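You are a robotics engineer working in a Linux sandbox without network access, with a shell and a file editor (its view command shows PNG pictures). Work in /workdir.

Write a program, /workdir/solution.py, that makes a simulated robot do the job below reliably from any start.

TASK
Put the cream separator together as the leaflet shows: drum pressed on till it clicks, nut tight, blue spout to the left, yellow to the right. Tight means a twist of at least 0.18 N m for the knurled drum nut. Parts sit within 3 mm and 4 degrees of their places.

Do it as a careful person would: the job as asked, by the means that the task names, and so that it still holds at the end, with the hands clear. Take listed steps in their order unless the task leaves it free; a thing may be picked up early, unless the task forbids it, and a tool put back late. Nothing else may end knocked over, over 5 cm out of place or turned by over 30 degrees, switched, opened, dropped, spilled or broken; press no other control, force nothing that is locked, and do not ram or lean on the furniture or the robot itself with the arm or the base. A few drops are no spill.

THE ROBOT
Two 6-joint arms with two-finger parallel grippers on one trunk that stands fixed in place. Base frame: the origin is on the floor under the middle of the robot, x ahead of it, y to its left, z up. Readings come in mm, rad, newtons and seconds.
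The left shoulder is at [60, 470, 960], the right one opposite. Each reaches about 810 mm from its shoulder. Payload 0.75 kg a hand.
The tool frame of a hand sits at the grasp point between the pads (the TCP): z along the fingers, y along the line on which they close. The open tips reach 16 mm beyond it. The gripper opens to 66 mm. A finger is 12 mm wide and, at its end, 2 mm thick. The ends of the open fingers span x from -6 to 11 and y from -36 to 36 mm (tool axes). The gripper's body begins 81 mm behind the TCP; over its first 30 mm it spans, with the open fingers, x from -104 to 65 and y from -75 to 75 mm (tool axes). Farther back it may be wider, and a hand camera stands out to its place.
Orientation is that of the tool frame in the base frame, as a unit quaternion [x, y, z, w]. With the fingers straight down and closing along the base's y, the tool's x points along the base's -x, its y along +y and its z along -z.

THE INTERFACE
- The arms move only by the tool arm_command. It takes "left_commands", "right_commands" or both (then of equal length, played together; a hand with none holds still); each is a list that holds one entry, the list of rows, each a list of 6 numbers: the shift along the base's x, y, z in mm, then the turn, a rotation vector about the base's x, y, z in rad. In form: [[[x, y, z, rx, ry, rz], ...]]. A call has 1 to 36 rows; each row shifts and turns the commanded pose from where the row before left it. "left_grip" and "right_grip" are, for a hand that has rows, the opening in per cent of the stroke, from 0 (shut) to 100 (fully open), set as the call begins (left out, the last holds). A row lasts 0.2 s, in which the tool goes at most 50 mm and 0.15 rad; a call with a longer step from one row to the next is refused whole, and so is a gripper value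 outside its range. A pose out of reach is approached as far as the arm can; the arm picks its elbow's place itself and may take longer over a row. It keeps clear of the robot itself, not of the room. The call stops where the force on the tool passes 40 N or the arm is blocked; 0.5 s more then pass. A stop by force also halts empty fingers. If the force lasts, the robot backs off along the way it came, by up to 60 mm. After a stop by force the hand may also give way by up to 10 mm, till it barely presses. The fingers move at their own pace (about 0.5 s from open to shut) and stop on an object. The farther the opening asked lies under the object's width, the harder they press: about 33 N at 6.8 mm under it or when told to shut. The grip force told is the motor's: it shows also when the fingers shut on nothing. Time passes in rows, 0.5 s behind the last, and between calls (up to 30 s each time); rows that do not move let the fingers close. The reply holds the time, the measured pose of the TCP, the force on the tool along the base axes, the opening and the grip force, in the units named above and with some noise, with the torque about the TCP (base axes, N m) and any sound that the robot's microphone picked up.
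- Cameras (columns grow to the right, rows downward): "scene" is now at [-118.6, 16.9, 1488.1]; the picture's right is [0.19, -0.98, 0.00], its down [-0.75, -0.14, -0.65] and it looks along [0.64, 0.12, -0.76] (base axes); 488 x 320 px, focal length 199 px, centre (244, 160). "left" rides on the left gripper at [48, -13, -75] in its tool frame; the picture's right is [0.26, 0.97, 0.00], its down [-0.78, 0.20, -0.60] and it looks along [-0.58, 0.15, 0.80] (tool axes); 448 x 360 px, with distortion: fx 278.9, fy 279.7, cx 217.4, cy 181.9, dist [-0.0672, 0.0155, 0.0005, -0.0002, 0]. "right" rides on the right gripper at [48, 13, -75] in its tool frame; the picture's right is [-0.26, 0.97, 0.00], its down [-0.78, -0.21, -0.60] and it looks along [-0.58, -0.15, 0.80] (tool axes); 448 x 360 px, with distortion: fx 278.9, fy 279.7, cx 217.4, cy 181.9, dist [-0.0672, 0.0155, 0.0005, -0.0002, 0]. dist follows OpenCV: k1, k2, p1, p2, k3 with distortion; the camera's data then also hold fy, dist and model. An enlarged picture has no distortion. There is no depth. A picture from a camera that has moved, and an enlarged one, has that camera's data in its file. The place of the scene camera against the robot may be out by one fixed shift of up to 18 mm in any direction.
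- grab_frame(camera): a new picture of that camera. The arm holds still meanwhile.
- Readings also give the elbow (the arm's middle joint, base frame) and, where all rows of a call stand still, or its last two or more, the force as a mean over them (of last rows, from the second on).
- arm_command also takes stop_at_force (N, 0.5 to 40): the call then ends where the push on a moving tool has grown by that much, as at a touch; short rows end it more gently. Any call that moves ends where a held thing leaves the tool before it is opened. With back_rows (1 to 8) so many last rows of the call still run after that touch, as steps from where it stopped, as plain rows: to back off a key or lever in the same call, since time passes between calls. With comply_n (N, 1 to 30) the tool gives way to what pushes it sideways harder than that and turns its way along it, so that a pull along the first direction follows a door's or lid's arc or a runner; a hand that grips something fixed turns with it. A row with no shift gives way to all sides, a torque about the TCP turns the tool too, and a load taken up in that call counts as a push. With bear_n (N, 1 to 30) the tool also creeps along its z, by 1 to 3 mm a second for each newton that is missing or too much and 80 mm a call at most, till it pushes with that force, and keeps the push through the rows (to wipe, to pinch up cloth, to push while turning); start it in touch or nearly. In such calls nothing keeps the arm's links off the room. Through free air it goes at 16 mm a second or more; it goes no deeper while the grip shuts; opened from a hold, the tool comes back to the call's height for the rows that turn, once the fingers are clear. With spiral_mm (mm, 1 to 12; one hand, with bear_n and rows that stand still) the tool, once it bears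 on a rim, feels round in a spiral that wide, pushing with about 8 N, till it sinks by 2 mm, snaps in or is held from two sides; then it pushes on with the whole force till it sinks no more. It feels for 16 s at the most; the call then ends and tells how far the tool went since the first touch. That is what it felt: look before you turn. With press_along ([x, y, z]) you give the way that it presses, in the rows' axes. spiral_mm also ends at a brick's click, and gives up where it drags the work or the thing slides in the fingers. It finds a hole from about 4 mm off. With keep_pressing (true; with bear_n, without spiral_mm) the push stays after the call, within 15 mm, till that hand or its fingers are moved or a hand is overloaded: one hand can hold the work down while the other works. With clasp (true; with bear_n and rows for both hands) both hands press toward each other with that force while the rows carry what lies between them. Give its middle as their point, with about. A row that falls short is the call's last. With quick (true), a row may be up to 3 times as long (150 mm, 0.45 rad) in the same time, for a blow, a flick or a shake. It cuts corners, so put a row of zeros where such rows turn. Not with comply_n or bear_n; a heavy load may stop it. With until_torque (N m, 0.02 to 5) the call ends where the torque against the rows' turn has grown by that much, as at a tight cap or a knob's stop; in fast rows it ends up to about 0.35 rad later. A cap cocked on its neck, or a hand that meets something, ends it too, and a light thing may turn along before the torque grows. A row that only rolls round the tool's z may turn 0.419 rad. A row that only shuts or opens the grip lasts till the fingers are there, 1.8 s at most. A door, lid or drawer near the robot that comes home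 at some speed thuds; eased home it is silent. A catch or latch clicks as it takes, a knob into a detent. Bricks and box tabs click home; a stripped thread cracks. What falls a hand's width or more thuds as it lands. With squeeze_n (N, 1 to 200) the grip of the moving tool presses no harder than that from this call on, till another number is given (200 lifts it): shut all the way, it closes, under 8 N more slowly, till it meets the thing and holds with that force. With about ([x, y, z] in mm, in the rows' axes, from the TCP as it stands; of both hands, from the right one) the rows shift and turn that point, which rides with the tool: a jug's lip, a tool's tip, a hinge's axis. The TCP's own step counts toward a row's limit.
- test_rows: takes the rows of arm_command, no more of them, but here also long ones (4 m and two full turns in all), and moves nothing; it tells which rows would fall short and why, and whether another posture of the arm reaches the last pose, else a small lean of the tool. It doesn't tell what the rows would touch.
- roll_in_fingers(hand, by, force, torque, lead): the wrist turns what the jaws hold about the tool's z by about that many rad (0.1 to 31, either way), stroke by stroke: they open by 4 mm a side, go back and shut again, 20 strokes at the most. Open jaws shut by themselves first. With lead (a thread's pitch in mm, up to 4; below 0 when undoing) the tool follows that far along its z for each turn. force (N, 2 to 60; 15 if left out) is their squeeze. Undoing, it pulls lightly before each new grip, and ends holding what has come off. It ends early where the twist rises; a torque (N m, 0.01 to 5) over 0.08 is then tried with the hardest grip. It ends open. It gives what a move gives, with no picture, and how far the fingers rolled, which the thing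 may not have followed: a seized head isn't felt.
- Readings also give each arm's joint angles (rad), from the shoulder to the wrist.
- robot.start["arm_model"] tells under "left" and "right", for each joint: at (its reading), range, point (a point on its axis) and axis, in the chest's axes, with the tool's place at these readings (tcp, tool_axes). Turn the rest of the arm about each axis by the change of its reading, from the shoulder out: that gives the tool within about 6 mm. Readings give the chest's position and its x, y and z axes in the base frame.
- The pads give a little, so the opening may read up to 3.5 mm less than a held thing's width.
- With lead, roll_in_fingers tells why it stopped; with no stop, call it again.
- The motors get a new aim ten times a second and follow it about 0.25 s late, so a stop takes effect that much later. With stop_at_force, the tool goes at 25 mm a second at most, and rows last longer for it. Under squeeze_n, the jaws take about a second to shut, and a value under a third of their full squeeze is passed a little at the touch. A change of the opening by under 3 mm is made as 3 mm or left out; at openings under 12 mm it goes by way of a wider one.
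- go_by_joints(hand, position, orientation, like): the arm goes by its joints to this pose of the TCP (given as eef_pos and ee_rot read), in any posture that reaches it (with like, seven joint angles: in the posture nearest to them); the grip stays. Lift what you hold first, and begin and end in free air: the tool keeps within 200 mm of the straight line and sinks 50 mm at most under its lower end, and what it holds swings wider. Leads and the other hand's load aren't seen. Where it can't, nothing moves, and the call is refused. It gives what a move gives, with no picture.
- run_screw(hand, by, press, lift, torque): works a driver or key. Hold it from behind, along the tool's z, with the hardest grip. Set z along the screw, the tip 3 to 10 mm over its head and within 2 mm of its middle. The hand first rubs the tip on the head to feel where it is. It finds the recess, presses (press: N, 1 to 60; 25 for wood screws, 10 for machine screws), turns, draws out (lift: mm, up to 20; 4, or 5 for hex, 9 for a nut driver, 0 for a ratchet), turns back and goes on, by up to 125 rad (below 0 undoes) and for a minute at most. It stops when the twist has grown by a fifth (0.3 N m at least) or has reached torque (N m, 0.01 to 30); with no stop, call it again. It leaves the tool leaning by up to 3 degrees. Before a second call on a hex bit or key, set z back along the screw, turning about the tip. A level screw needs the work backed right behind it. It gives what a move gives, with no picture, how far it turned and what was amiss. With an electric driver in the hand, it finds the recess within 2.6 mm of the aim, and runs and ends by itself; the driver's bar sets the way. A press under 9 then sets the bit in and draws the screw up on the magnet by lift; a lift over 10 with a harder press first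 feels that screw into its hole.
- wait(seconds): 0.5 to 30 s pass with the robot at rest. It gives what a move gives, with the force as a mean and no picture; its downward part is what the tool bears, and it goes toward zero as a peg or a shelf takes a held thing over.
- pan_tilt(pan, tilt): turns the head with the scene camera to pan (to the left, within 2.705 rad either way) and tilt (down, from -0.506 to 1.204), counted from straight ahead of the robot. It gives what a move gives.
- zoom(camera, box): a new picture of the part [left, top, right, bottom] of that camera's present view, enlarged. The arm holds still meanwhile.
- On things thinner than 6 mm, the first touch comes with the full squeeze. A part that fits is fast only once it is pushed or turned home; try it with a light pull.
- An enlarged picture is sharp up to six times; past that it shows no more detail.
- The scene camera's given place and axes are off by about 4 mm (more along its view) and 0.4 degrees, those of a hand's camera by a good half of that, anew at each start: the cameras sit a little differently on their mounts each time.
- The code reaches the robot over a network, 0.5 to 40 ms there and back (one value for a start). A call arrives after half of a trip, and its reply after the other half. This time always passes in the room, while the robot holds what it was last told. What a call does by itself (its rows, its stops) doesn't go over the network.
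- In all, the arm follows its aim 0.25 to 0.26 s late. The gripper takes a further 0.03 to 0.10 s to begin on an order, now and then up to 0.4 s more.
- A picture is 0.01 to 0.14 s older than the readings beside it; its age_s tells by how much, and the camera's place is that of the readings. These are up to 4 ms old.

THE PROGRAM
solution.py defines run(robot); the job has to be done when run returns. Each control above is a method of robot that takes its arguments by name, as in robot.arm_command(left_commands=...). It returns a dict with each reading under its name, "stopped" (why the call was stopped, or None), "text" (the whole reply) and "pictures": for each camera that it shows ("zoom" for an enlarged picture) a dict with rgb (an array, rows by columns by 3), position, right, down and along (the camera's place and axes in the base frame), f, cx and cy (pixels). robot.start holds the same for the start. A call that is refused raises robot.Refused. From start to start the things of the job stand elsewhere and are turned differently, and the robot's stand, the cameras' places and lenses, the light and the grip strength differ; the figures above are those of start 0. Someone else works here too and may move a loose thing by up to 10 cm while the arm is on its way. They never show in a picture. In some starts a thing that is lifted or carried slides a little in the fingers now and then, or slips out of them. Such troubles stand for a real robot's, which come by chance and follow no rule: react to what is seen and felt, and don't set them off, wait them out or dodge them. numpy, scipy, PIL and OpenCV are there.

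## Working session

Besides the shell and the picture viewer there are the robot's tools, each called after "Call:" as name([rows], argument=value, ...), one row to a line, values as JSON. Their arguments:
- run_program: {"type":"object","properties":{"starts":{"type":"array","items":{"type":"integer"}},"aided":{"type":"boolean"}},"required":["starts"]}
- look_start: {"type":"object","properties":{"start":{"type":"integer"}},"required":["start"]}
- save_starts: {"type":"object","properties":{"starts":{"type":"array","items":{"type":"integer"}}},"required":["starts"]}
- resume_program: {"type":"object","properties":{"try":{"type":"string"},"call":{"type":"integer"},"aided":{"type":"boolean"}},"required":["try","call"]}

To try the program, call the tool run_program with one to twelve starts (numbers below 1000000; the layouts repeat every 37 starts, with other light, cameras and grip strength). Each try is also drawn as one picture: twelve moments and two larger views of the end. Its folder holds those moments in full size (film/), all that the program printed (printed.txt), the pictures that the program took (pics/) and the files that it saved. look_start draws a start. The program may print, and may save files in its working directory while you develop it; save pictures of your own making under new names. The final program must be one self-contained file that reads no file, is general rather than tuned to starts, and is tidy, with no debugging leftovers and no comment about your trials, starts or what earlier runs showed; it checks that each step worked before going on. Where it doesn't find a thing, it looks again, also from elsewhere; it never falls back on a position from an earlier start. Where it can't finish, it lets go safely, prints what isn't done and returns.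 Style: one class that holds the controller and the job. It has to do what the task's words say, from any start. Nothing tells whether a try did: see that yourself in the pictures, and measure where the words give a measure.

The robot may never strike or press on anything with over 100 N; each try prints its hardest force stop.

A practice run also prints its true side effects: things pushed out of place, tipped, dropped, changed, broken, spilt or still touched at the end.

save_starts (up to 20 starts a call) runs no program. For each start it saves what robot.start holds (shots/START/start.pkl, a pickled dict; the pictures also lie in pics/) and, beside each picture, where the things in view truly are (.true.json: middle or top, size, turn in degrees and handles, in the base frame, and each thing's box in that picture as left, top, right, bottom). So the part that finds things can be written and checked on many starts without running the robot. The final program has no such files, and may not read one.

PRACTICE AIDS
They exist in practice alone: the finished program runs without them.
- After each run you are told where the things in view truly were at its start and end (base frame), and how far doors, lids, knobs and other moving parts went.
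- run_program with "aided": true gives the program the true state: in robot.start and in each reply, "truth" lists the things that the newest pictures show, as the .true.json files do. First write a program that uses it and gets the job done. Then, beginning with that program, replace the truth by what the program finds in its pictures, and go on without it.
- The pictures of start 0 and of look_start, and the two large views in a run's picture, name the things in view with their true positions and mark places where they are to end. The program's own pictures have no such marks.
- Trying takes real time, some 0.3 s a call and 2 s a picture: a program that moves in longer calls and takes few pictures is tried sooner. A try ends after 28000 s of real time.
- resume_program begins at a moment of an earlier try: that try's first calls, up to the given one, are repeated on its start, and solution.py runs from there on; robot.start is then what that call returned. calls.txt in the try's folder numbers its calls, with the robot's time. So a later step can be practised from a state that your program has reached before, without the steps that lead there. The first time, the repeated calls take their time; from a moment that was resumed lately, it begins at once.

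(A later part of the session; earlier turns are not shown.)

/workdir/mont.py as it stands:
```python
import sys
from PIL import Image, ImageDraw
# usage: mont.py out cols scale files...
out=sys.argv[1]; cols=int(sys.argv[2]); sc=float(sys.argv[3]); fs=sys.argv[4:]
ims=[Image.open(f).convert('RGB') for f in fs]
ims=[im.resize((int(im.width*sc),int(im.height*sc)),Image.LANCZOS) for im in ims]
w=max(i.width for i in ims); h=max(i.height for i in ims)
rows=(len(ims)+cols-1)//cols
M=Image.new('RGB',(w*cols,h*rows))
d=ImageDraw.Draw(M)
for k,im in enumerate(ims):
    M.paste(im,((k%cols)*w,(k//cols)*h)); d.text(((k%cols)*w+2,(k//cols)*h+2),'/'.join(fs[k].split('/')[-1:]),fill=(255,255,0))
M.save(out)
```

```bash
cd /workdir && cat src/b_shapes.py src/c_pictures.py src/f_fit.py
```

```text
# ---------------------------------------------------------------- shapes

def thinned(points, step):
    """About one point for each cube of the given size, in shuffled order."""
    kept = np.unique(np.round(points / step).astype(int), axis=0, return_index=True)[1]
    return points[np.random.default_rng(0).permutation(kept)]


def lathe(profile, place=np.eye(4)):
    """A body of revolution from (radius, height, whether the crease there shows as an edge)."""
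    profile = np.array(profile, float)
    corners, rings = profile[:, :2], []
    for a, b in zip(corners, corners[1:]):
        for r, z in np.linspace(a, b, int(norm(b - a) / 1.5) + 2):
            angles = np.linspace(0, 2 * PI, int(r * 4.2) + 2)
            rings.append(np.c_[r * np.cos(angles), r * np.sin(angles), np.full(len(angles), z)])
    middle = (corners[:, 1].min() + corners[:, 1].max()) / 2
    return Record(profile=corners, creases=np.flatnonzero(profile[:, 2]), planes=None, place=place,
                  skin=moved(place, np.vstack(rings)), centre=middle * UP,
                  size=norm(corners - (0, middle), axis=1).max())


def block(*sections, step=1.5, rounding=0.0):
    """The convex body around rectangles, each (z, x from, x to, y from, y to)."""
    corners = np.array([(x, y, s[0]) for s in sections for x in s[1:3] for y in s[3:5]], float)
    hull, skin = ConvexHull(corners), []
    for triangle in corners[hull.simplices]:
        n = int(norm(triangle - triangle[[1, 2, 0]], axis=1).max() / step) + 1
        i, j = np.triu_indices(n + 1)
        skin.append(np.c_[i, j - i, n - j] / n @ triangle)
    centre = corners.mean(0)
    return Record(corners=corners, planes=np.unique(hull.equations.round(5), axis=0), place=np.eye(4),
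                  skin=np.vstack([thinned(np.vstack(skin), step), corners]), centre=centre,
                  size=norm(corners - centre, axis=1).max(), rounding=rounding)


def box(x, y, z, step=1.5, rounding=0.0):
    return block((z[0], *x, *y), (z[1], *x, *y), step=step, rounding=rounding)


def tube(length):
    return lathe([(0, 0, 0), (9.3, 0, 0), (9.3, length, 1), (0, length, 0)],
                 frame((0, -60.5, 18), (PI / 2 + 6.7 / length, 0, 0)))


def tray(hole, length):
    """A spout: a ring-shaped tray with a tube."""
    return [lathe([(hole, 6.5, 0), (54.5, 0, 0), (54.5, 6.3, 0), (60, 6.3, 1), (60, 32.1, 1), (57.1, 32.1, 1),
                   (57.1, 9.5, 0), (hole + 3.3, 9.5, 0), (hole + 3.3, 22.2, 1), (hole, 22.2, 1), (hole, 6.5, 1)]),
            tube(length)]


TABLE, BOARD_THICKNESS = 750.0, 8.0
BOARD_HALF = np.array([165.0, 400.0])
SHAPES = {
    "board": [box((-165, 165), (-400, 400), (-0.1, 0), 10)],
    "leaflet": [box((0, 2), (-211, 211), (0, 300), 3)],
    "holder": [lathe([(6.6, 0, 0), (18.5, 0, 1), (18.5, 20, 1), (6.6, 20, 1), (6.6, 0, 0)])],
    "motor": [lathe([(0, 0, 0), (72.6, 0, 0), (76.2, 8, 1), (76, 20.7, 0), (68.7, 70.8, 0), (65, 95, 0),
                     (60, 100.2, 1), (60, 118.1, 1), (57.3, 118.1, 1), (57.3, 100.2, 0), (11.6, 100.2, 0),
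                     (11.6, 106.5, 1), (5, 106.5, 0), (5, 123, 0), (3.8, 124.5, 1), (0, 124.5, 0)])],
    "drum": [lathe([(0, 0, 0), (28.8, 0, 1), (28.8, 12, 1), (25, 12, 0), (11.2, 34, 1), (7, 34, 0),
                    (7, 56, 1), (5.1, 56, 0), (5.1, 69, 1), (0, 69, 0)])],
    "cone": [lathe([(24, 0, 0), (25.9, 0, 1), (13.8, 20, 0), (10.7, 20, 0), (10.7, 34, 1), (7.5, 34, 1),
                    (7.5, 18, 0), (24, 0, 0)])],
    "cover": [lathe([(27, 0, 0), (29.1, 0, 1), (29.1, 7.6, 1), (17.6, 28.2, 1), (17.6, 43, 0), (16.6, 44.1, 1),
                     (7.5, 44.1, 1), (7.5, 28, 0), (27, 0, 0)])],
    "nut": [lathe([(6.3, 0, 0), (14.4, 0, 1), (14.4, 10.9, 0), (13.7, 12, 1), (6.3, 12, 1), (6.3, 0, 0)])],
    "blue spout": tray(31.7, 79.5),
    "yellow spout": tray(21.8, 64.8),
    "chamber": [lathe([(0, 0, 0), (54.5, 0, 0), (54.5, 6.5, 0), (60, 6.5, 1), (60, 42.1, 1), (57.1, 42.1, 1),
                       (57.1, 12, 0), (26.3, 12, 0), (26.3, 24, 1), (23.5, 24, 1), (23.5, 16, 0), (0, 16, 0)])],
    "float": [lathe([(0, 0, 0), (19.6, 0, 0), (21.6, 2, 1), (21.6, 16, 1), (19.6, 18.1, 1), (3.9, 18.1, 0),
                     (3.9, 22, 0), (3, 23.1, 1), (0, 23.1, 0)])],
    "bowl": [lathe([(0, 0, 0), (54.7, 0, 1), (54.7, 6.5, 0), (57.1, 6.5, 0), (91.8, 42.1, 1), (91.8, 84, 1),
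                    (88.1, 84, 1), (88.1, 42.8, 1), (57, 10.2, 1), (11.8, 10.2, 0), (11.8, 26.3, 1), (7.8, 26.3, 1),
                    (7.8, 8, 0), (0, 8, 0)])],
    "stopper": [lathe([(0, 0, 0), (5.7, 0, 1), (5.7, 18.5, 0), (10, 18.5, 1), (10, 22.3, 1), (4.85, 22.3, 0),
                       (4.85, 86.8, 0), (0, 86.8, 0)]), box((-21.7, 21.7), (-5.8, 5.8), (86.8, 104.2), rounding=2.5)],
}

SKINS = {name: np.vstack([body.skin for body in bodies]) for name, bodies in SHAPES.items()}
SPARSE = {name: thinned(skin, 5) for name, skin in SKINS.items()}
DENSE = {name: thinned(skin, 2.5) for name, skin in SKINS.items()}
ROUND = [name for name, bodies in SHAPES.items() if len(bodies) == 1 and bodies[0].planes is None]

# The hand in tool axes. A finger's pad lies at y = 0.
FINGER = block((16, -1, 8, 0, 2), (0, -6, 11, 0, 8), (-20, -15, 16, 0, 17), (-50, -35, 26, 0, 27),
               (-78, -30, 32, 0, 29), step=4)
FINGER_UNDERSIDE = np.array([10.0, 0, 5])
PAD = block((16, -1, 8, 0, 0.1), (0, -6, 11, 0, 0.1), (-5, -8, 12, 0, 0.1), step=1).skin
PALM = [block((-100, -20, 15, -76, 76), (-76, -20, 15, -76, 76), step=6),
        box((-38, 33), (-35, 35), (-100, -76), 6), box((-40, 18), (-28, 28), (-140, -100), 6),
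        box((-112, -40), (-25, 25), (-140, -93), 6), box((-35, 35), (-35, 35), (-215, -140), 8)]
CAMERA_CASE = {"left": box((33, 65), (-24, -3), (-93, -73), 5), "right": box((33, 65), (3, 24), (-93, -73), 5)}
CAMERA_MOUNT = {"left": ((48, -13, -75), (-0.58, 0.15, 0.8)), "right": ((48, 13, -75), (-0.58, -0.15, 0.8))}
ARM_LINK = box((-40, 320), (-40, 40), (-40, 40), 12)


def touches(hand, tool, opening, points):
    """Whether a hand comes too close to any of the points."""
    local = moved(inv(tool), points)
    beside = np.c_[local[:, 0], abs(local[:, 1]) - opening / 2, local[:, 2]]
    tests = [(FINGER, beside, 2.0)] + [(body, local, 5.0) for body in PALM + [CAMERA_CASE[hand]]]
    return any((body.planes[:, :3] @ spots.T + body.planes[:, 3:]).max(0).min() < margin
               for body, spots, margin in tests)


def outline(body, eye, step):
    """Points on a body's creases and silhouette seen from eye, with tangents and surface normals."""
    if body.planes is not None:
        parts = [np.zeros((0, 9))]
        for a, b in itertools.combinations(body.corners, 2):
            outward = np.sign((a + b) / 2 - body.centre) * (a == b)
            if np.count_nonzero(outward) == 2 and np.count_nonzero(outward * (eye - a) > 0) == 1:
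                n = int(np.clip(norm(b - a) / step, 1, 120))
                across = unit(np.cross(b - a, eye - a))
                inset = body.rounding * (outward - across * np.sign(across @ outward))
                points = a - inset + np.outer((np.arange(n) + 0.5) / n, b - a)
                normal = unit(outward) + inset / 0.4
                parts.append(np.c_[points, np.tile(np.r_[unit(b - a), normal], (n, 1))])
        return np.split(np.vstack(parts), 3, axis=1)
    corners = body.profile
    along = unit(np.diff(corners, axis=0))
    outward = along[:, ::-1] * (1, -1)
    at_corner = unit(np.r_[outward[:1], outward] + np.r_[outward, outward[-1:]])
    bearing, rows = np.arctan2(eye[1], eye[0]), [np.zeros((0, 8))]
    for i in body.creases:
        n = int(np.clip(2 * PI * corners[i, 0] / step, 8, 100))
        rows.append(np.c_[bearing + (np.arange(n) + 0.5) * 2 * PI / n,
                          np.tile([*corners[i], 0, 0, *at_corner[i], 1], (n, 1))])
    for a, b, direction, normal in zip(corners, corners[1:], along, outward):
        if b[1] - a[1] > 2:
            grazing = (a[0] + direction[0] / direction[1] * (eye[2] - a[1])) / (norm(eye[:2]) + 1e-6)
            if abs(grazing) < 0.98:
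                n = int(np.clip(norm(b - a) / step, 1, 25))
                places = a + np.outer((np.arange(n) + 0.5) / n, b - a)
                rows += [np.c_[np.full(n, bearing + side * np.arccos(grazing)), places,
                               np.tile([*direction, *normal, 0], (n, 1))] for side in (1, -1)]
    rows = np.vstack(rows)
    c, s = np.cos(rows[:, 0]), np.sin(rows[:, 0])
    points, tangents, normals = (np.c_[rows[:, k] * c, rows[:, k] * s, rows[:, k + 1]] for k in (1, 3, 5))
    return points, tangents + rows[:, 7:] * np.c_[-s, c, 0 * c], normals


def hides(body, points, eye, margin):
    """Which points a body hides from the eye; all in the body's axes."""
    rays = eye - points
    share = np.clip(((body.centre - points) * rays).sum(1) / (rays ** 2).sum(1), 0, 1)
    near = norm(points + share[:, None] * rays - body.centre, axis=1) < body.size + margin
    if not near.any():
        return near
    p, d = points[near], rays[near]
    if body.planes is not None:
        rate = d @ body.planes[:, :3].T + 1e-9
        t = (margin - p @ body.planes[:, :3].T - body.planes[:, 3]) / rate
        near[near] = np.where(rate < 0, t, 0).max(1).clip(0) < np.where(rate > 0, t, 1).min(1).clip(None, 1)
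        return near
    (r0, z0), (dr, dz) = body.profile[:-1].T, np.diff(body.profile, axis=0).T
    dz = np.where(abs(dz) < 1e-3, 1e-3, dz)
    radius, growth = r0 + dr / dz * (p[:, 2:] - z0), dr / dz * d[:, 2:]
    a = (d[:, :2] ** 2).sum(1)[:, None] - growth ** 2 + 1e-12
    b = (p[:, :2] * d[:, :2]).sum(1)[:, None] - radius * growth
    square = b * b - a * ((p[:, :2] ** 2).sum(1)[:, None] - radius ** 2)
    t = (np.multiply.outer((1, -1), np.sqrt(abs(square))) - b) / a
    part = (p[:, 2:] + t * d[:, 2:] - z0) / dz
    near[near] = ((square > 0) & (t > 0) & (t < 1) & (part >= 0) & (part <= 1)).any((0, 2))
    return near


# ---------------------------------------------------------------- pictures

def picture(camera, shot):
    """A camera's picture with its lens data and a field that holds the direction of its edges."""
    given = frame(shot["position"], Rotation.from_matrix(
        np.c_[shot["right"], shot["down"], shot["along"]]).as_rotvec())
    rgb = np.ascontiguousarray(shot["rgb"][..., :3])
    tones = np.sqrt(rgb.astype(np.float32) / 255 + 0.02)
    tones = cv2.GaussianBlur(2 * tones - tones.mean(2, keepdims=True), (0, 0), 0.8)
    smooth = cv2.GaussianBlur(tones, (0, 0), 0.6)
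    slope = (cv2.Sobel(smooth, -1, 1, 0) + 1j * cv2.Sobel(smooth, -1, 0, 1)) / 8
    field = (slope ** 2).sum(2)
    power, across = abs(field), np.angle(field) / 2
    rows, columns = np.indices(power.shape, np.float32)
    noise = np.sqrt(np.median(power[power > 0])) if power.any() else 1.0
    for side in (1, -1):
        field *= power >= cv2.remap(power, columns + side * np.cos(across), rows + side * np.sin(across),
                                    cv2.INTER_LINEAR)
    return Record(camera=camera, given=given, rgb=rgb, tones=tones, noise=noise, blurred={},
                  field=(field / (power + (4 * noise) ** 2)).astype(np.complex64),
                  size=np.array(power.shape[::-1]), bend=shot.get("dist", (0, 0))[:2],
                  focal=np.array([shot["f"], shot.get("fy", shot["f"])]),
                  centre=np.array([shot["cx"], shot["cy"]]) - 0.5)


def project(pic, points):
    flat = points[..., :2] / np.maximum(points[..., 2:], 1)
    square = np.minimum((flat ** 2).sum(-1, keepdims=True), 2)
    return flat * (1 + pic.bend[0] * square + pic.bend[1] * square ** 2) * pic.focal + pic.centre


def in_picture(pic, points):
    pixels = project(pic, points)
    return (points[:, 2] > 25) & ((pixels > 3) & (pixels < pic.size - 4)).all(1)


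def trace(pic, camera, points, tangents):
    """Pixels of outline points, the outline's normals there, and the pixels' rate per mm of shift."""
    local = moved(inv(camera), points)
    pixels = project(pic, local)
    rates = np.stack([project(pic, local + 0.01 * axis) - pixels for axis in camera[:3, :3]], -1) / 0.01
    along = unit((rates @ tangents[..., None])[..., 0])
    return pixels, along[:, ::-1] * (1, -1), rates


def agreement(pic, pixels, normals, blur):
    """How well edges run along outlines, summed over their points; pixels is points x 2 x trials."""
    if blur not in pic.blurred:
        pairs = pic.field.view(np.float32).reshape(pic.field.shape + (2,))
        field = (cv2.GaussianBlur(pairs, (0, 0), blur) * np.float32(2.5 * blur)).view(np.complex64)[..., 0]
        field[[0, -1]] = field[:, [0, -1]] = 0
        pic.blurred[blur] = (field / np.maximum(abs(field), 1)).ravel()
    columns, rows = ((pixels[:, k] + 0.5).astype(np.int32).clip(0, pic.size[k] - 1) for k in (0, 1))
    wanted = ((normals[:, 0] - 1j * normals[:, 1]) ** 2).astype(np.complex64)
    return (wanted @ pic.blurred[blur][rows * pic.size[0] + columns]).real


def nearest_edges(pic, pixels, normals, reach):
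    """The distance along each normal to the likeliest edge, and how clear that edge is."""
    offsets = np.arange(-int(reach) - 2, int(reach) + 2.01, 0.5)
    line = pixels[:, None] + offsets[:, None] * normals[:, None]
    aside = 1.5 * normals[:, None, ::-1] * (1, -1)
    before, middle, after = (cv2.remap(pic.tones, (line + k * aside).astype(np.float32), None, cv2.INTER_LINEAR,
                                       borderMode=cv2.BORDER_REPLICATE) for k in (-1, 0, 1))
    profile = (before + middle + after) / 3
    slope = norm(profile[:, 2:] - profile[:, :-2], axis=2)
    left, peak, right, offsets = slope[:, :-2], slope[:, 1:-1], slope[:, 2:], offsets[2:-2]
    crosswise = norm(after - before, axis=2)[:, 2:-2] / 3
    clear = peak / (peak + 4 * pic.noise) * (
        (peak >= left) & (peak > right) & (peak > 2.5 * pic.noise) & (peak > 2 * crosswise))
    best = np.arange(len(pixels)), (clear * np.exp(-(offsets / reach) ** 2)).argmax(1)
    shift = 0.25 * (left[best] - right[best]) / (left[best] - 2 * peak[best] + right[best] - 1e-9)
    return offsets[best[1]] + shift.clip(-0.25, 0.25), clear[best]


def unhidden(points, eye, obstacles):
    seen = np.ones(len(points), bool)
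    for body, to_body, margin in obstacles:
        if seen.any():
            seen[seen] = ~hides(body, moved(to_body, points[seen]), moved(to_body, eye), margin)
    return seen


def as_obstacles(bodies, pose):
    return [(body, inv(pose @ body.place), 0.0) for body in bodies]


def visible_outline(pic, camera, bodies, pose, obstacles, spacing=5):
    """The outline points of a part that a camera sees, and their tangents, in the part's axes."""
    eye, found = moved(inv(pose), camera[:3, 3]), []
    for body in bodies:
        step = spacing * norm(eye - moved(body.place, body.centre)) / pic.focal[0]
        points, tangents, normals = outline(body, moved(inv(body.place), eye), step)
        found.append(np.c_[moved(body.place, points), tangents @ body.place[:3, :3].T,
                           moved(body.place, points + 0.4 * normals)])
    found = np.vstack(found)
    found = found[in_picture(pic, moved(inv(camera) @ pose, found[:, :3]))]
    found = found[unhidden(moved(pose, found[:, 6:]), camera[:3, 3], obstacles)]
    return found[:, :3], found[:, 3:6]


    # ------------------------------------------------------------ fitting shapes to pictures

    def sensitivity(self, pose_of, keys, state):
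        """How a pose shifts and turns in the room with each entry of the state."""
        rates, back = np.zeros((6, len(state))), inv(pose_of(state))
        for key in keys:
            for i in range(self.slot[key].start, self.slot[key].stop):
                change = pose_of(state + 1e-6 * (np.arange(len(state)) == i)) @ back - np.eye(4)
                rates[:, i] = change[(0, 1, 2, 2, 0, 1), (3, 3, 3, 1, 2, 0)] / 1e-6
        return rates

    def views(self, pics, names, state):
        """One record for each body in each picture: its visible outline and what moves it there."""
        def arm(hand):
            return [(hand, kind) for kind in ARM_ERRORS] if hand in SIDE else []

        found, part_rates = [], {}
        for pic in pics:
            camera, obstacles = self.camera(pic, state), self.obstacles(pic, state)
            camera_rates = self.sensitivity(lambda s: self.camera(pic, s), arm(pic.camera) or ["scene"], state)
            for name, body in ((name, body) for name in names for body in SHAPES[name]):
                pose = self.pose(name, state)
                points, tangents = visible_outline(pic, camera, [body], pose, obstacles)
                if len(points) < 8:
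                    continue
                if name not in part_rates:
                    keys = [name] + arm(self.held.get(name)) + ["motor"] * (name in self.seated)
                    part_rates[name] = self.sensitivity(lambda s: self.pose(name, s), keys, state)
                scale = pic.focal[0] / np.median(norm(moved(pose, points) - camera[:3, 3], axis=1))
                found.append(Record(pic=pic, name=name, body=body, points=points, tangents=tangents, scale=scale,
                                    rates=part_rates[name] - camera_rates, quality=0.0))
        return found

    def traced(self, view, state):
        """A view's pixels and normals, and the pixels' rates with the part's shift and turn."""
        pose = self.pose(view.name, state)
        points = moved(pose, view.points)
        pixels, normals, rates = trace(view.pic, self.camera(view.pic, state), points,
                                       view.tangents @ pose[:3, :3].T)
        return pixels, normals, np.concatenate([rates, np.cross(points[:, None], rates)], -1)

    def search(self, views, state):
        """Samples the state within its uncertainty for the one whose outlines lie best on edges."""
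        values, vectors = np.linalg.eigh(self.cov)
        root = vectors * np.sqrt(values.clip(0))
        every, parts = 1 + sum(len(view.points) for view in views) // 300, []
        for view in views:
            pixels, normals, rates = (array[::every] for array in self.traced(view, state))
            parts.append((view.pic, pixels, normals, rates @ (view.rates @ root)))
        across = np.vstack([(normals[..., None] * rates).sum(1) for _, _, normals, rates in parts])
        _, sway, ways = np.linalg.svd(across / np.sqrt(len(across)), full_matrices=False)
        if sway[0] < 1.5:
            return state
        ways, sway = ways[sway > 0.4][:10], sway[sway > 0.4][:10]
        blur = 2 ** int(np.clip(np.log2(sway[0] / 2.5), 1, 3))
        trials = self.random.normal(size=(int(np.clip(300 * np.prod(np.maximum(sway / blur, 1)), 600, 12000)),
                                          len(sway))) * 1.2
        while True:
            trials = trials.astype(np.float32)
            score = sum(agreement(pic, (rates @ ways.T).astype(np.float32) @ trials.T
                                  + pixels[..., None].astype(np.float32), normals, max(blur, 1.2))
                        for pic, pixels, normals, rates in parts) / len(across) - 0.004 * (trials ** 2).sum(1)
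            best = trials[np.argsort(-score)[:25]]
            if blur < 1:
                return state + root @ ways.T @ best[0]
            spread = np.minimum(0.6 * blur / sway, 0.6)
            trials = np.vstack([best] + [best + spread * self.random.normal(size=best.shape) for _ in range(30)])
            blur /= 1.7

    def refine(self, views, state):
        """Pulls the outlines on to the nearest edges; gives the new state and what was learnt."""
        size = len(state)
        for reach in (3.5, 2.5, 2.0):
            rows = []
            for view in views:
                pixels, normals, rates = self.traced(view, state)
                coarse = max(1.0, 0.4 * view.scale)
                gaps, clear = nearest_edges(view.pic, pixels, normals, reach * coarse)
                rows.append((view, (normals[..., None] * rates).sum(1), gaps, clear, coarse))
            start = state
            for _ in range(3):
                information, pull = np.zeros((size, size)), np.zeros(size)
                for view, rates, gaps, clear, coarse in rows:
                    rest = (gaps - rates @ (view.rates @ (state - start))) / coarse
                    view.quality = np.mean((clear > 0) * np.exp(-rest ** 2))
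                    weights = (clear / (1 + (rest / (0.3 * reach)) ** 2) ** 2 * min(1, 30 / len(gaps))
                               / (0.3 ** 2 + (0.2 * view.scale) ** 2))
                    own = rates.T @ (rates * weights[:, None])
                    information += view.rates.T @ own @ view.rates
                    pull += view.rates.T @ (rates.T @ (weights * gaps) + own @ (view.rates @ (start - self.state)))
                state = self.state + np.linalg.solve(np.eye(size) + self.cov @ information, self.cov @ pull)
        return state, information

    def fit(self, pics, names):
        """Updates the belief from the parts that match their pictures; gives all the views."""
        views = self.views(pics, names, self.state)
        if not views:
            return views
        state = self.search(views, self.state)
        if state is not self.state:
            views = self.views(pics, names, state)
        state, information = self.refine(views, state)
        good = [view for view in views if view.quality > MATCHED]
        if good:
            if len(good) < len(views):
                state, information = self.refine(good, state)
            cov = np.linalg.solve(np.eye(len(state)) + self.cov @ information, self.cov)
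            self.state, self.cov = state, (cov + cov.T) / 2
        return views
```

```bash
cd /workdir && cat dev.py ev.sh t25.py t31.py t32.py; cp -r src old/src_044
```

```text
"""dev wrapper: logging, overlays, checkpoints"""
import sys,os,time,pickle,traceback; sys.path.insert(0,'/workdir')
import numpy as np,cv2
from PIL import Image
import sep
from sep import *
np.set_printoptions(precision=2,suppress=True,linewidth=220)
NAMES={'separator motor':'motor','separator drum':'drum','dividing cone':'cone','drum cover':'cover','knurled drum nut':'nut','skim milk spout':'blue spout','cream spout':'yellow spout','float chamber':'chamber','milk float':'float','separator bowl':'bowl','milk stopper':'stopper','dairy board':'board'}
LOG=open('log.txt','w') if os.path.basename(os.getcwd())!='workdir' else sys.stdout
def log(*a): print(*a,file=LOG,flush=True)
class Spy:
    def __init__(s,robot,n=0): s.r=robot; s.n=n; s.start=robot.start; s.Refused=robot.Refused; s.truth={}; s.rec=[]; s.note(robot.start)
    def note(s,r):
        for t in r.get('truth') or []:
            if t['name'] in NAMES: s.truth[NAMES[t['name']]]=t
    def __getattr__(s,k):
        f=getattr(s.r,k)
        def g(**kw):
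            s.n+=1; t=time.time(); r=f(**kw); s.note(r); r['real']=time.time()-t
            s.rec.append((s.n,k,kw,{a:b for a,b in r.items() if a not in('pictures','truth','arm_model')}))
            extra=[l for l in r['text'].split('\n') if not l.startswith(('t:','left_','right_','chest','head')) and 'joints allow' not in l and not l.startswith('stops so far')] if k not in('zoom','grab_frame') else []
            if r.get('stopped') or extra: log(f'   !{s.n} {k}',r.get('stopped'),' | '.join(extra)[:300])
            return r
        return g
def ov(a,pic,views):
    im=pic.rgb.copy(); sc=1 if im.shape[1]>600 else 2
    im=cv2.resize(im,None,fx=sc,fy=sc,interpolation=cv2.INTER_CUBIC)
    for v in views:
        if v.pic is pic:
            for p in (a.traced(v,a.state)[0]+.5)*sc-.5: cv2.circle(im,tuple(np.round(p*16).astype(int)),14,(0,255,0) if v.quality>MATCHED else (255,0,0),-1,cv2.LINE_AA,4)
    return im
def fmt(u): return '[%.1f %.1f %.1f|%.1f %.1f %.1f]'%(*u[:3],*np.degrees(u[3:]))
class Dev(Assembler):
    quiet=0; shots=0
    def rel(s,n):
        P=s.pose(n); M=s.pose('motor'); a=P[:3,2]
        return '(%.1f %.1f %.1f tilt %.1f %.1f%s)'%(*(P-M)[:3,3],np.degrees(np.arcsin(a[0])),np.degrees(np.arcsin(a[1])),'' if n in ROUND else ' yaw %.1f'%np.degrees(np.arctan2(P[1,0],P[0,0])))
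    def err(s,n):
        T=s.robot.truth
        if n not in T or 'motor' not in T: return ''
        L=SKINS[n]; c=moved(s.pose(n),(L.max(0)+L.min(0))/2); o=np.array([*T['motor']['centre'][:2],758])-s.pose('motor')[:3,3]
        return 'err%s tt%s'%((c+o-T[n]['centre']).round(1),T[n]['tilt'])
    def match(s,pics,name):
        pre=pickle.dumps(s.pack()); s._v=[]; q=super().match(pics,name); n=s.robot.n; tag=f'{n:04d}'
        while os.path.exists(f'ov/{tag}.pkl'): tag+='b'
        os.makedirs('ov',exist_ok=True); pickle.dump((pre,[{**{k:getattr(p,k) for k in('camera','given','rgb','bend','focal','centre')}} for p in pics],name),open(f'ov/{tag}.pkl','wb'))
        for p in pics: Image.fromarray(ov(s,p,s._v)).save(f'ov/{tag}_{p.camera}.jpg',quality=88)
        log(f' {tag} match {name} q'+'/'.join('%.2f'%x for x in q),' '.join(p.camera[0].upper()+':'+','.join(f'{v.name[:3]}{v.quality*100:.0f}'+(f'/{len(v.points)}' if v.name==name else '') for v in s._v if v.pic is p and (v.name==name or v.quality<.5)) for p in pics),s.rel(name) if name in s.anchor else '',s.err(name) if name in s.anchor else '')
        return q
    def fit(s,pics,names):
        s._v=super().fit(pics,names); return s._v
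    def find(s,name,*a,**k):
        t=time.time(); e=super().find(name,*a,**k); log(f' {s.robot.n} find {name} {e:.1f} {time.time()-t:.0f}s',s.rel(name) if e and 'motor' in s.anchor else '',s.err(name) if e and 'motor' in s.anchor else ''); return e
    def drive(s,hand,path,*a,**k):
        r=super().drive(hand,path,*a,**k); want=s.links(hand,path[-1])[5]; T=s.tool(hand)
        log(f'  {s.robot.n} drive {hand[0]} {len(path)}{"" if r else " FAILED"} miss',fmt(np.r_[(T-want)[:3,3],untwist(T@inv(want))[3:]]),'F',np.round(s.now[hand+'_contact_force']).astype(int),'w%.1f'%s.now[hand+'_gripper_width'],k or ''); return r
    def grip(s,hand,opening,**k):
        w=super().grip(hand,opening,**k); log(f'  {s.robot.n} grip {hand[0]} {opening:.0f} -> {w} f{s.now[hand+"_grasp_force"]}'); return w
    def route(s,*a,**k):
        t=time.time(); r=super().route(*a,**k)
        if r is None or time.time()-t>2: log('  route',a[0],r is not None,'%.1fs'%(time.time()-t))
        return r
    def plan(s,name,*a,**k):
        t=time.time(); m=super().plan(name,*a,**k)
        if m is None: log('PLAN',name,None)
        else:
            T=s.pose(name)@m.tool if name in s.anchor else m.tool; G=m.goal@m.hold; f=lambda T:np.degrees(np.arccos(-T[2,2]))
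            log(f'PLAN {name} {m.hand} w{m.kind.width:.0f} tilt {f(T):.0f}->{f(G):.0f} final {m.final} cost {m.cost:.1f} {time.time()-t:.1f}s')
        return m
    def transfer(s,m):
        s.checkpoint(m.name[:3]+str(s.robot.n)); r=super().transfer(m); log('TRANSFER',m.name,r,s.misfit(m.name,s.rest(m.name)) if m.name in s.anchor and m.final else ''); tr(s,m.name); return r
    def motor_heading(s):
        r=super().motor_heading(); log('HEADING %.1f'%np.degrees(r)); tr(s,'nut'); return r
    def turn_nut(s,st,*a):
        r=super().turn_nut(st,*a); T=s.robot.truth
        o=OTHER[st.hand]; log('STROKE',a,r,'h%.1f'%(s.pose('nut')-s.pose('motor'))[2,3],*([f"rel {(T['nut']['yaw']-T['motor']['yaw'])%360:.0f} z{T['nut']['centre'][2]:.0f} motor {T['motor']['centre'][:2]} {T['motor']['yaw']:.0f}"] if 'nut' in T and 'motor' in T else []),'helper',np.round(s.now[o+'_contact_force']).astype(int),(s.tool(o)-s.pose('motor'))[:3,3].round(1)); return r
    def inspect(s,l):
        r=super().inspect(l); log('INSPECT',r); est(s); return r
    def put_right(s): s.checkpoint('right'); return super().put_right()
    def tighten(s): s.checkpoint('tighten'); return super().tighten()
    def astray(s,p):
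        r=super().astray(p)
        if r: log(f' {s.robot.n} ASTRAY',r,[(v.name[:3],round(v.quality,2),len(v.points)) for v in s._v if v.name in r]); os.makedirs('ov',exist_ok=True); Image.fromarray(ov(s,p,s._v)).save(f'ov/{s.robot.n:04d}_astray.jpg',quality=85)
        return r
    def pack(s): return {k:v for k,v in vars(s).items() if k not in('robot','_v','plain')}
    def checkpoint(s,tag):
        s.read(s.robot.wait(seconds=0.5)); log(f'CHECKPOINT {tag} call {s.robot.n}')
        pickle.dump((s.pack(),s.plain,s.robot.n,s.robot.truth),open(f'ck_{tag}.pkl','wb'))
def _wrap(k):
    def f(s,*a,**kw):
        r=getattr(Assembler,k)(s,*a,**kw)
        if not r or k in('press',): log(f' {s.robot.n} {k.upper()}',r)
        return r
    setattr(Dev,k,f)
for k in('hold_down','approach','take','lift','finish','bring','align','lower','press','insert','put_back','search_for','watch','travel','settle'): _wrap(k)
def start(robot,cls=Dev,resume=None):
    if resume is None: return cls(Spy(robot))
    d,plain,n,truth=pickle.load(open(resume,'rb')); a=cls.__new__(cls); vars(a).update(d); a.plain=plain; a.robot=Spy(robot,n); a.robot.truth={**truth,**a.robot.truth}; a.read(robot.start); return a
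def guarded(a,f):
    t=time.time()
    try: f(a)
    except Exception: log(traceback.format_exc()); print('CRASH',traceback.format_exc()[-400:])
    pickle.dump(a.robot.rec,open('rec.pkl','wb')); R=a.robot.rec; T=[e[3]['t'] for e in R if 't' in e[3]] or [0]; log('END calls',a.robot.n,'real %.0fs sim %.0fs cpu %.0fs'%(time.time()-t,T[-1]-T[0],time.process_time()),{k:(sum(e[1]==k for e in R),round(sum(e[3]['real'] for e in R if e[1]==k))) for k in {e[1] for e in R}})
def tr(a,n):
    T=a.robot.truth
    if n not in T or 'motor' not in T: return
    M=np.array([*T['motor']['centre'][:2],758]); t=T[n]; L=SKINS[n]
    P=frame(t['centre'],(0,0,np.radians(t['yaw'])))@frame(-(L.max(0)+L.min(0))/2)
    log('TRUE',n,(P[:3,3]-M).round(1),'yaw',t['yaw'],'tilt',t['tilt'],'foot',np.array(t['foot_top_z'])-758,'motor',T['motor']['centre'],T['motor']['yaw'])

def est(a):
    ns=[n for n in STACK if n in a.seated]; T=a.robot.truth
    log('EST',*[f"{n[:3]}{a.off_axis(n).round(1)}"+('' if n in ROUND else '%.1f'%np.degrees(np.arctan2(*a.pose(n)[1::-1,0]))) for n in ns])
    if 'motor' in T: log('TRU',*[f"{n[:3]}{np.subtract(T[n]['centre'],T['motor']['centre'])[:2]-(0,{'blue spout':40,'yellow spout':-33}.get(n,0))}{T[n]['yaw']:.0f}/{T[n]['centre'][2]:.0f}" for n in ns if n in T],'motor',T['motor']['centre'][:2],T['motor']['yaw'])
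#!/bin/bash
# events of a run folder
grep -v -E "^  [0-9]+ (drive . [0-9]+ miss|grip)|^ [0-9]+b* match|CHECKPOINT|^STROKE|^TRUE|find .*err|None stops so far" /workdir/runs/$1/log.txt | cut -c1-${2:-150}
import sys,pickle; sys.path.insert(0,'/workdir')
from dev import *
def load(f):
    pre,pics,name=pickle.load(open(f,'rb')); d=pickle.loads(pre); a=Assembler.__new__(Assembler); vars(a).update(d); return a
if __name__=='__main__':
    a=load('runs/041_start66/ov/0813.pkl'); print(list(a.anchor), a.seated, a.pose('motor')[:3,3], a.pose('board')[:3,3])
    P=a.pose('stopper'); print(P, moved(P,np.array([[0,0,0],[0,0,96],[22,0,96],[-22,0,96]])))
    a.q={h:PARKED[h] for h in SIDE}
    t=a.terrain(without='stopper'); st=a.terminal('stopper',P,0,t,True); kinds=grips_of('stopper')
    print(np.isfinite(st.costs).sum((1,2)))
    idx=np.argsort(st.costs.ravel())[:400]; n=0
    for i in idx:
        h,k,tn=np.unravel_index(i,st.costs.shape)
        if not np.isfinite(st.costs[h,k,tn]): break
        hand=list(SIDE)[h]; tool=st.tools[k,tn]; there=moved(tool,a.hand_points(hand,kinds[k].opening)); c=there[:,2]-t.narrow[map_cells(there)]
        ok=a.way_in(hand,tool,kinds[k],t,moved(P,DENSE['stopper'])) is not None
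        if n<25 or ok: print(hand,'%.1f'%st.costs[h,k,tn],'w',kinds[k].width,'tilt %.0f'%np.degrees(np.arccos(-tool[2,2])),'clear %.1f'%c.min(),there[c.argmin()].round(),ok)
        n+=1
from t25 import *
import json,glob
def shot(f):
    d=json.load(open(f[:-4]+'.json')); d['rgb']=np.array(Image.open(f).convert('RGB')); return d
def overview(fs):
    t=[shot(f) for f in fs]
    return picture('scene',{**t[0],'rgb':np.vstack([np.hstack([x['rgb'] for x in t[:3]]),np.hstack([x['rgb'] for x in t[3:]])])})
if __name__=='__main__':
    a=load('runs/043_start83/ov/0190.pkl'); a.q={h:PARKED[h] for h in SIDE}
    o=overview([f'runs/043_start83/pics/{i}_zoom.png' for i in range(204,210)])
    t=time.time(); e=a.find_loose('cover',[o]); print(e,time.time()-t)
    if e: P=a.pose('cover'); print(P, np.degrees(lean(P)), moved(P,SKINS['cover'])[:,2].min(), (P-a.pose('motor'))[:3,3]); m=a.plan('cover',DIRECT); print(m.cost,m.final)
    t=time.time(); e=a.find_loose('nut',[o]); print(e,time.time()-t)
from t25 import *
import glob
def loadck(f):
    d,plain,n,truth=pickle.load(open(f,'rb')); a=Assembler.__new__(Assembler); vars(a).update(d); a.plain=plain; return a
def show(m):
    if m is None: return print(None)
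    f=lambda T:np.degrees(np.arccos(-T[2,2]))
    print(m.hand,'w',m.kind.width,'tilt %.0f %.0f'%(f(m.start@m.tool),f(m.goal@m.hold)),'final',m.final,'cost %.1f'%m.cost,'goal yaw %.0f'%np.degrees(yaw(m.goal)),m.goal[:3,3].round())
if __name__=='__main__':
  for f in sorted(glob.glob('runs/043_start94/ck_sto*.pkl')):
    a=loadck(f); print(f,a.pose('stopper')[:3,3].round(),np.degrees(yaw(a.pose('stopper'))).round(),a.pose('motor')[:3,3].round()); show(a.plan('stopper',DIRECT))
    g=Assembler.goals
    a.goals=lambda n:[(p,c) for p,c in g(a,n) if c==0]
    show(a.plan('stopper',DIRECT))
    t=a.terrain(without='stopper')
    for p,c in g(a,'stopper')[:18]:
        e=a.terminal('stopper',p,0,t); print(np.degrees(yaw(p)).round(),e.costs.min((1,2)).round(1),end=' ')
```

```bash
cd /workdir && ls runs/044_start88 runs/044_start88/ov | head -120; ./ev.sh 044_start88 170 | tail -70
```

```text
runs/044_start88:
calls.txt
ck_blu500.pkl
ck_blu528.pkl
ck_bow786.pkl
ck_cha682.pkl
ck_con113.pkl
ck_cov159.pkl
ck_dru61.pkl
ck_flo734.pkl
ck_nut218.pkl
ck_right.pkl
ck_sto30.pkl
ck_sto839.pkl
ck_tighten.pkl
ck_yel597.pkl
ck_yel650.pkl
film
film.png
log.txt
ov
pics
printed.txt
rec.pkl
solution.py

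runs/044_start88/ov:
0010.pkl
0010_scene.jpg
0012.pkl
0012_left.jpg
0014.pkl
0014_left.jpg
0016.pkl
0016_left.jpg
0019.pkl
0019_right.jpg
0021.pkl
0021_right.jpg
0023.pkl
0023_right.jpg
0033.pkl
0033_left.jpg
0035.pkl
0035_left.jpg
0037.pkl
0037_left.jpg
0041.pkl
0041_left.jpg
0046.pkl
0046_left.jpg
0046_right.jpg
0046_scene.jpg
0050.pkl
0050_left.jpg
0050_right.jpg
0050_scene.jpg
0055.pkl
0055_left.jpg
0055_right.jpg
0055_scene.jpg
0066.pkl
0066_right.jpg
0068.pkl
0068_right.jpg
0070.pkl
0070_right.jpg
0078.pkl
0078_right.jpg
0089.pkl
0089_left.jpg
0089_right.jpg
0089_scene.jpg
0095.pkl
0095_left.jpg
0095_right.jpg
0095_scene.jpg
0107.pkl
0107_left.jpg
0107_right.jpg
0107_scene.jpg
0118.pkl
0118_right.jpg
0120.pkl
0120_right.jpg
0122.pkl
0122_right.jpg
0125.pkl
0125_right.jpg
0133.pkl
0133_left.jpg
0133_right.jpg
0133_scene.jpg
0139.pkl
0139_left.jpg
0139_right.jpg
0139_scene.jpg
0145.pkl
0145_left.jpg
0145_right.jpg
0145_scene.jpg
0153.pkl
0153_left.jpg
0153_right.jpg
0153_scene.jpg
0164.pkl
0164_left.jpg
0166.pkl
0166_left.jpg
0168.pkl
0168_left.jpg
0171.pkl
0171_left.jpg
0179.pkl
0179_left.jpg
0179_right.jpg
0179_scene.jpg
0186.pkl
0186_left.jpg
0186_right.jpg
 10 find leaflet 6.4 8s (178.3 -259.4 -6.9 tilt 30.3 -1.1 yaw -2.7) 
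PLAN stopper None
PLAN stopper left w44 tilt 50->50 final False cost 17.6 2.3s
TRANSFER stopper True 
PLAN drum right w14 tilt 30->30 final True cost 0.7 0.1s
   !99 arm_command None heard: snap
 99 PRESS True
TRANSFER drum True [0.19 0.49 0.07 0.  ]
PLAN cone right w22 tilt 30->30 final True cost 1.1 0.1s
TRANSFER cone True [0.49 0.73 0.72 0.  ]
PLAN cover left w35 tilt 38->38 final True cost 0.9 0.1s
TRANSFER cover True [0.05 0.41 0.3  0.  ]
PLAN nut right w29 tilt 30->30 final True cost 1.3 0.1s
TRANSFER nut True [0.25 0.38 0.45 0.  ]
HEADING 0.0
PLAN stopper right w44 tilt 60->60 final True cost 3.1 0.5s
PLAN blue spout right w3 tilt 8->8 final False cost 9.0 0.5s
TRANSFER blue spout True 
PLAN blue spout right w3 tilt 23->23 final True cost 0.7 0.1s
TRANSFER blue spout True [0.28 0.07 0.07 0.07]
 589 ASTRAY ['chamber'] [('cha', np.float64(0.01), 282)]
 597 ASTRAY ['chamber'] [('cha', np.float64(0.02), 282)]
PLAN yellow spout right w50 tilt 30->30 final True cost 2.2 0.1s
TRANSFER yellow spout True [0.4  0.38 0.33 2.87]
PLAN yellow spout right w50 tilt 30->30 final True cost 0.4 0.2s
TRANSFER yellow spout True [0.1  0.29 0.17 0.33]
PLAN chamber left w3 tilt 38->38 final True cost 1.4 0.1s
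TRANSFER chamber True [0.79 0.39 0.29 0.  ]
PLAN float left w43 tilt 37->38 final True cost 6.8 0.1s
TRANSFER float True [0.3  0.31 0.25 0.  ]
PLAN bowl left w4 tilt 31->38 final True cost 0.9 0.1s
TRANSFER bowl True [0.71 0.41 0.07 0.  ]
PLAN stopper right w44 tilt 60->60 final True cost 3.1 0.4s
  route right True 2.8s
 897 PRESS True
TRANSFER stopper True [0.22 1.38 0.08 0.  ]
INSPECT []
EST blu[-0.1  0.7]179.3 yel[-0.4  1.3]-0.3 cha[0.  1.2] flo[ 0.5 -0. ] bow[-0.4  0.3] sto[0.8 0.7]89.9
TRU blu[-11.   0.]-164/886 yel[-1.  1.]0/912 cha[0. 1.]-152/943 flo[0. 0.]-111/949 bow[0. 0.]170/1000 sto[-1.  1.]-90/1018 motor [515.0, -25.0] -90.0
END calls 929 real 2283s sim 1055s cpu 107s {'zoom': (379, 175), 'grab_frame': (86, 53), 'arm_command': (448, 1809), 'wait': (15, 18), 'pan_tilt': (1, 1)}
```

```bash
cd /workdir && grep -n -E "^ (06[0-9][0-9]|09[0-9][0-9])b* match|^  6[2-9][0-9] |TRANSFER (yel|blu)|TRUE (yel|blu)" runs/044_start88/log.txt | cut -c1-230; ls runs/044_start88/ov | tail -40
```

```text
455:TRANSFER blue spout True 
456:TRUE blue spout [-165.2   30.5   -0. ] yaw 119.0 tilt 0 foot [ 0. 32.] motor [515.0, -25.0, 820.0] -90.0
493:TRANSFER blue spout True [0.28 0.07 0.07 0.07]
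494:TRUE blue spout [  0.   -1.3 112. ] yaw -180.0 tilt 0 foot [112. 144.] motor [515.0, -25.0, 820.0] -90.0
504: 0601 match yellow spout q0.72/0.79 R:yel72/293,yel79/28 (-113.6 -269.1 0.1 tilt 0.0 0.1 yaw -27.1) err[-0.6 -0.4  0.2] tt0
506: 0603 match yellow spout q0.72 R:yel72/332,yel65/13 (-113.5 -269.3 0.1 tilt -0.0 0.2 yaw -27.1) err[-0.5 -0.6  0.2] tt0
508: 0605 match yellow spout q0.75 R:yel75/334 (-113.6 -269.2 0.0 tilt -0.1 0.2 yaw -27.1) err[-0.6 -0.5  0.2] tt0
514: 0611 match yellow spout q0.76 R:yel76/277 (-114.0 -268.5 13.3 tilt -0.1 -0.1 yaw -27.1) err[-1.   0.2  0.2] tt0
520: 0621 match yellow spout q0.73 S:bow41,yel81/116 L:yel64/253 R:blu39,yel75/276 S:yel78/105 L:yel73/230 (0.9 0.5 184.5 tilt -0.0 0.4 yaw 0.1) err[-0.1  0.7 -0.2] tt0
521:  622 drive r 5 miss [2.2 -2.3 -2.2|-0.1 0.0 -0.2] F [ 8 10  0] w48.4 
522:  623 drive r 1 miss [1.0 -0.3 0.1|0.1 -0.1 -0.0] F [ 1  1 -2] w48.4 
523:  624 drive r 1 miss [1.0 -0.7 3.9|0.1 -0.1 -0.4] F [-6 -6 -2] w48.4 
524:  625 drive r 1 miss [0.1 0.8 1.0|0.1 -0.2 0.1] F [4 5 1] w48.4 
525: 0630 match yellow spout q0.64 S:yel78/113 L:yel59/276 R:dru24,cov39,yel50/255 S:yel78/100 L:yel72/234 (0.7 0.5 150.7 tilt 0.1 -0.2 yaw 0.1) err[ 0.8 -0.5  0.6] tt0
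526:  631 drive r 2 miss [-1.0 -0.1 -0.5|-0.1 0.2 0.4] F [2 4 6] w48.4 {'push': 2, 'learn': False}
527: 0636 match yellow spout q0.72 S:yel79/112 L:yel67/247 R:dru24,cov27,yel63/203 S:yel79/95 L:yel81/208 (-0.6 -0.1 137.6 tilt -0.2 0.3 yaw 0.2) err[ 0.5 -0.  -0.2] tt0
528:  637 drive r 1 miss [-0.2 0.6 0.5|0.1 0.1 -0.4] F [-7 -7 -2] w48.4 {'learn': False}
529:  638 grip r 65 -> 65.4 f0.0
530:  639 drive r 6 miss [0.3 0.4 0.5|0.1 -0.2 0.0] F [7 9 2] w65.4 
531: 0644 match yellow spout q0.75/0.78 S:cov23,blu17,yel83/175,yel91/21 L:dru38,cov44,yel69/366,yel66/25 R:dru43,cov35,blu6,yel68/252,yel79/23 S:blu21,yel90/147,yel93/15 L:blu1,yel77/297,yel65/13 (0.0 0.6 137.6 tilt -0.2 -0.3 yaw
532:TRANSFER yellow spout True [0.4  0.38 0.33 2.87]
533:TRUE yellow spout [ -0.3  -0.1 138. ] yaw -3.0 tilt 0 foot [138. 170.] motor [515.0, -25.0, 820.0] -90.0
536:  652 drive l 3 miss [1.4 -0.2 -0.4|0.1 0.0 -0.1] F [3 1 2] w65.7 
537:  653 drive r 3 miss [0.1 -1.1 1.0|0.1 -0.4 -0.6] F [7 7 0] w65.4 
538: 0654 match yellow spout q0.70 R:dru36,yel70/244,yel92/10 (-0.3 0.8 137.7 tilt -0.2 -0.1 yaw -2.6) err[ 0.2  0.8 -0.4] tt0
539:  655 drive r 4 miss [-0.4 -1.1 1.2|0.1 -0.2 -0.4] F [-6 -6  0] w65.4 
540: 0656 match yellow spout q0.67 R:dru30,yel67/249 (-0.3 1.0 137.7 tilt -0.2 -0.2 yaw -2.6) err[ 0.1  1.  -0.4] tt0
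541:  657 drive r 3 miss [-0.1 -0.5 0.2|0.2 -0.1 -0.3] F [-6 -6 -1] w65.4 
542: 0658 match yellow spout q0.66 R:dru21,nut46,yel66/243 (-0.2 1.0 137.7 tilt -0.2 -0.3 yaw -2.6) err[ 0.3  1.  -0.4] tt0
543:  659 drive l 3 miss [0.7 1.5 2.2|0.0 0.1 0.0] F [-7  5 -1] w65.7 
544:  660 grip r 0 -> 48.7 f32.5
545: 0665 match yellow spout q0.71/0.83 S:blu17,yel81/153,yel83/35 L:dru9,yel66/263 R:dru36,yel57/196 S:blu19,yel84/134,yel83/26 L:dru36,blu2,yel75/223 (-0.4 0.3 138.1 tilt -0.2 0.6 yaw -3.4) err[-0.4  0.6  0.5] tt0
546:  666 drive r 1 miss [-0.9 -0.1 -0.1|-0.3 0.1 -0.2] F [1 2 0] w48.7 {'learn': False}
547:  667 drive r 1 miss [-0.8 0.8 0.5|-0.1 0.1 -0.2] F [-2 -2 -1] w48.7 
548:  668 drive r 1 miss [-1.2 0.4 0.3|-0.0 0.2 -0.1] F [0 2 0] w48.7 
549:  669 drive r 1 miss [-0.3 0.6 0.7|-0.0 -0.1 -0.1] F [-2 -1  0] w48.7 
550:  670 grip r 65 -> 64.8 f0.0
551:  671 drive r 6 miss [0.9 0.9 -1.2|0.0 -0.3 0.0] F [7 8 0] w64.8 
552: 0676 match yellow spout q0.77/0.83 S:cov42,blu16,yel83/265,yel84/39 L:dru16,yel74/396,yel81/21 R:yel65/240 S:cov45,blu19,yel90/218,yel80/28 L:dru32,blu2,yel77/323,yel91/12 (0.1 0.5 137.7 tilt -0.0 0.2 yaw 0.3) err[ 0.3  0.5 -
553:TRANSFER yellow spout True [0.1  0.29 0.17 0.33]
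554:TRUE yellow spout [ -0.  -0. 138.] yaw 0.0 tilt 0 foot [138. 170.] motor [515.0, -25.0, 820.0] -90.0
557:  684 drive r 3 miss [-0.3 1.6 -1.4|0.3 -0.0 0.4] F [ 3 -1  2] w64.8 
558:  685 grip l 26 -> 25.7 f0.1
559:  686 drive l 9 miss [1.7 -1.4 0.9|0.0 0.1 0.5] F [ 1 -1  2] w25.7 
560: 0687 match chamber q0.56 L:cha56/294 (-53.8 178.3 0.2 tilt -0.1 -0.1) err[0.2 0.3 0.2] tt0
561:  688 drive l 4 miss [-0.4 -1.2 -0.2|0.1 0.1 0.2] F [-3  3  2] w25.7 
562: 0689 match chamber q0.64 L:blu18,cha64/199 (-53.2 178.5 0.3 tilt -0.1 -0.2) err[0.7 0.4 0.3] tt0
563:  690 drive l 3 miss [-0.1 0.5 0.6|-0.3 0.3 0.3] F [-3  4  2] w25.7 
564: 0691 match chamber q0.56 L:hol48,cha56/151 (-53.3 178.5 0.3 tilt 0.0 -0.1) err[0.7 0.5 0.4] tt0
565:  692 grip l 0 -> 2.5 f33.3
566:  693 drive l 1 miss [-0.3 1.0 -2.5|0.2 0.1 0.1] F [ 0 -2 -5] w2.5 
567:  694 drive l 1 miss [0.4 -0.2 -0.4|-0.1 -0.0 -0.2] F [ 2 -4 -3] w2.5 
568:  695 drive l 3 miss [0.4 1.0 -0.9|0.1 -0.1 0.2] F [ 4 -6 -4] w2.5 
569:  696 drive l 2 miss [-0.9 1.3 -1.4|0.1 0.2 0.4] F [ 1 -1 -3] w2.5 
570: 0697 match chamber q0.72 L:cha72/112 (-54.5 201.7 16.4 tilt -0.2 -1.1) err[0.4 1.3 0.4] tt2
571:  698 drive l 31 miss [0.5 0.0 2.2|0.1 -0.2 0.2] F [ 1 -2  2] w2.5 
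572:  699 drive r 3 miss [-2.1 -1.2 -1.3|0.1 0.1 -0.0] F [-7 -4 -4] w64.8 
693: 0905 match stopper q0.84/0.58 S: L:sto80/80,sto68/86 R:sto90/27,sto52/74 S:blu24 L:sto89/34,sto45/28 (-0.2 0.3 206.8 tilt 0.1 -0.0 yaw 89.9) err[ 0.9 -0.8 -1.1] tt0
700: 0915 match blue spout q0.78/0.09 S:blu77/86,blu17/60 L:blu74/68,blu3/85 R:blu82/85 S:blu84/45,blu23/28 L:blu76/45,blu3/63,bow35 R:blu76/49 (-0.1 0.8 112.2 tilt 0.0 0.2 yaw 179.5) err[11.2  1.1  0.1] tt0
701: 0915b match blue spout q0.80/0.14 S:blu82/106,blu8/69 L:blu84/86,blu17/85 R:blu66/88 S:blu90/59,blu12/33 L:blu85/60,blu16/63,bow29 R:blu79/51 (-0.1 0.8 112.2 tilt 0.0 0.2 yaw -160.2) err[-2.8 -1.3  0.1] tt0
702: 0918 match yellow spout q0.84/0.78 S:blu19,yel84/108,yel87/52 L:blu0,yel84/116 R:yel73/77,yel67/87 S:blu26,yel94/63,yel89/26 L:blu3,yel88/78,bow32 R:yel80/52,yel82/52 (-0.4 1.3 138.0 tilt 0.1 -0.1 yaw -0.3) err[0.5 0.3 0. ] t
703: 0921 match chamber q0.70 S:blu15,cha77/60 L:cha69/159,bow49 R:cha67/150 S:blu23,cha74/35 L:blu4,cha69/107,bow32 R:cha71/99 (0.1 1.2 163.8 tilt 0.1 -0.1) err[ 0.1  0.1 -0.2] tt0
704: 0924 match bowl q0.79 S:mot46,blu18,bow75/385 L:blu4,bow85/50 R:bow84/62 S:blu23,bow82/330 L:blu4,bow84/41 R:bow81/49 (-0.4 0.3 200.6 tilt 0.1 -0.1) err[-0.3  0.2  0.6] tt0
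705: 0927 match stopper q0.79/0.71 S:sto82/62,sto72/50 L: R: S:blu23,sto72/28,sto68/24 L:blu4 R: (0.8 0.7 206.9 tilt 0.5 0.1 yaw 89.9) err[ 2.3 -0.2 -1. ] tt0
0885.pkl
0885_left.jpg
0885_right.jpg
0885_scene.jpg
0891.pkl
0891_left.jpg
0891_right.jpg
0891_scene.jpg
0897.pkl
0897_left.jpg
0897_right.jpg
0897_scene.jpg
0905.pkl
0905_left.jpg
0905_right.jpg
0905_scene.jpg
0915.pkl
0915_left.jpg
0915_right.jpg
0915_scene.jpg
0915b.pkl
0915b_left.jpg
0915b_right.jpg
0915b_scene.jpg
0918.pkl
0918_left.jpg
0918_right.jpg
0918_scene.jpg
0921.pkl
0921_left.jpg
0921_right.jpg
0921_scene.jpg
0924.pkl
0924_left.jpg
0924_right.jpg
0924_scene.jpg
0927.pkl
0927_left.jpg
0927_right.jpg
0927_scene.jpg
```

```bash
cd /workdir && python mont.py v/a.png 3 0.7 runs/044_start88/ov/0915_scene.jpg runs/044_start88/ov/0915_left.jpg runs/044_start88/ov/0915_right.jpg runs/044_start88/ov/0915b_scene.jpg runs/044_start88/ov/0915b_left.jpg runs/044_start88/ov/0915b_right.jpg
```

```text
(no output)
```

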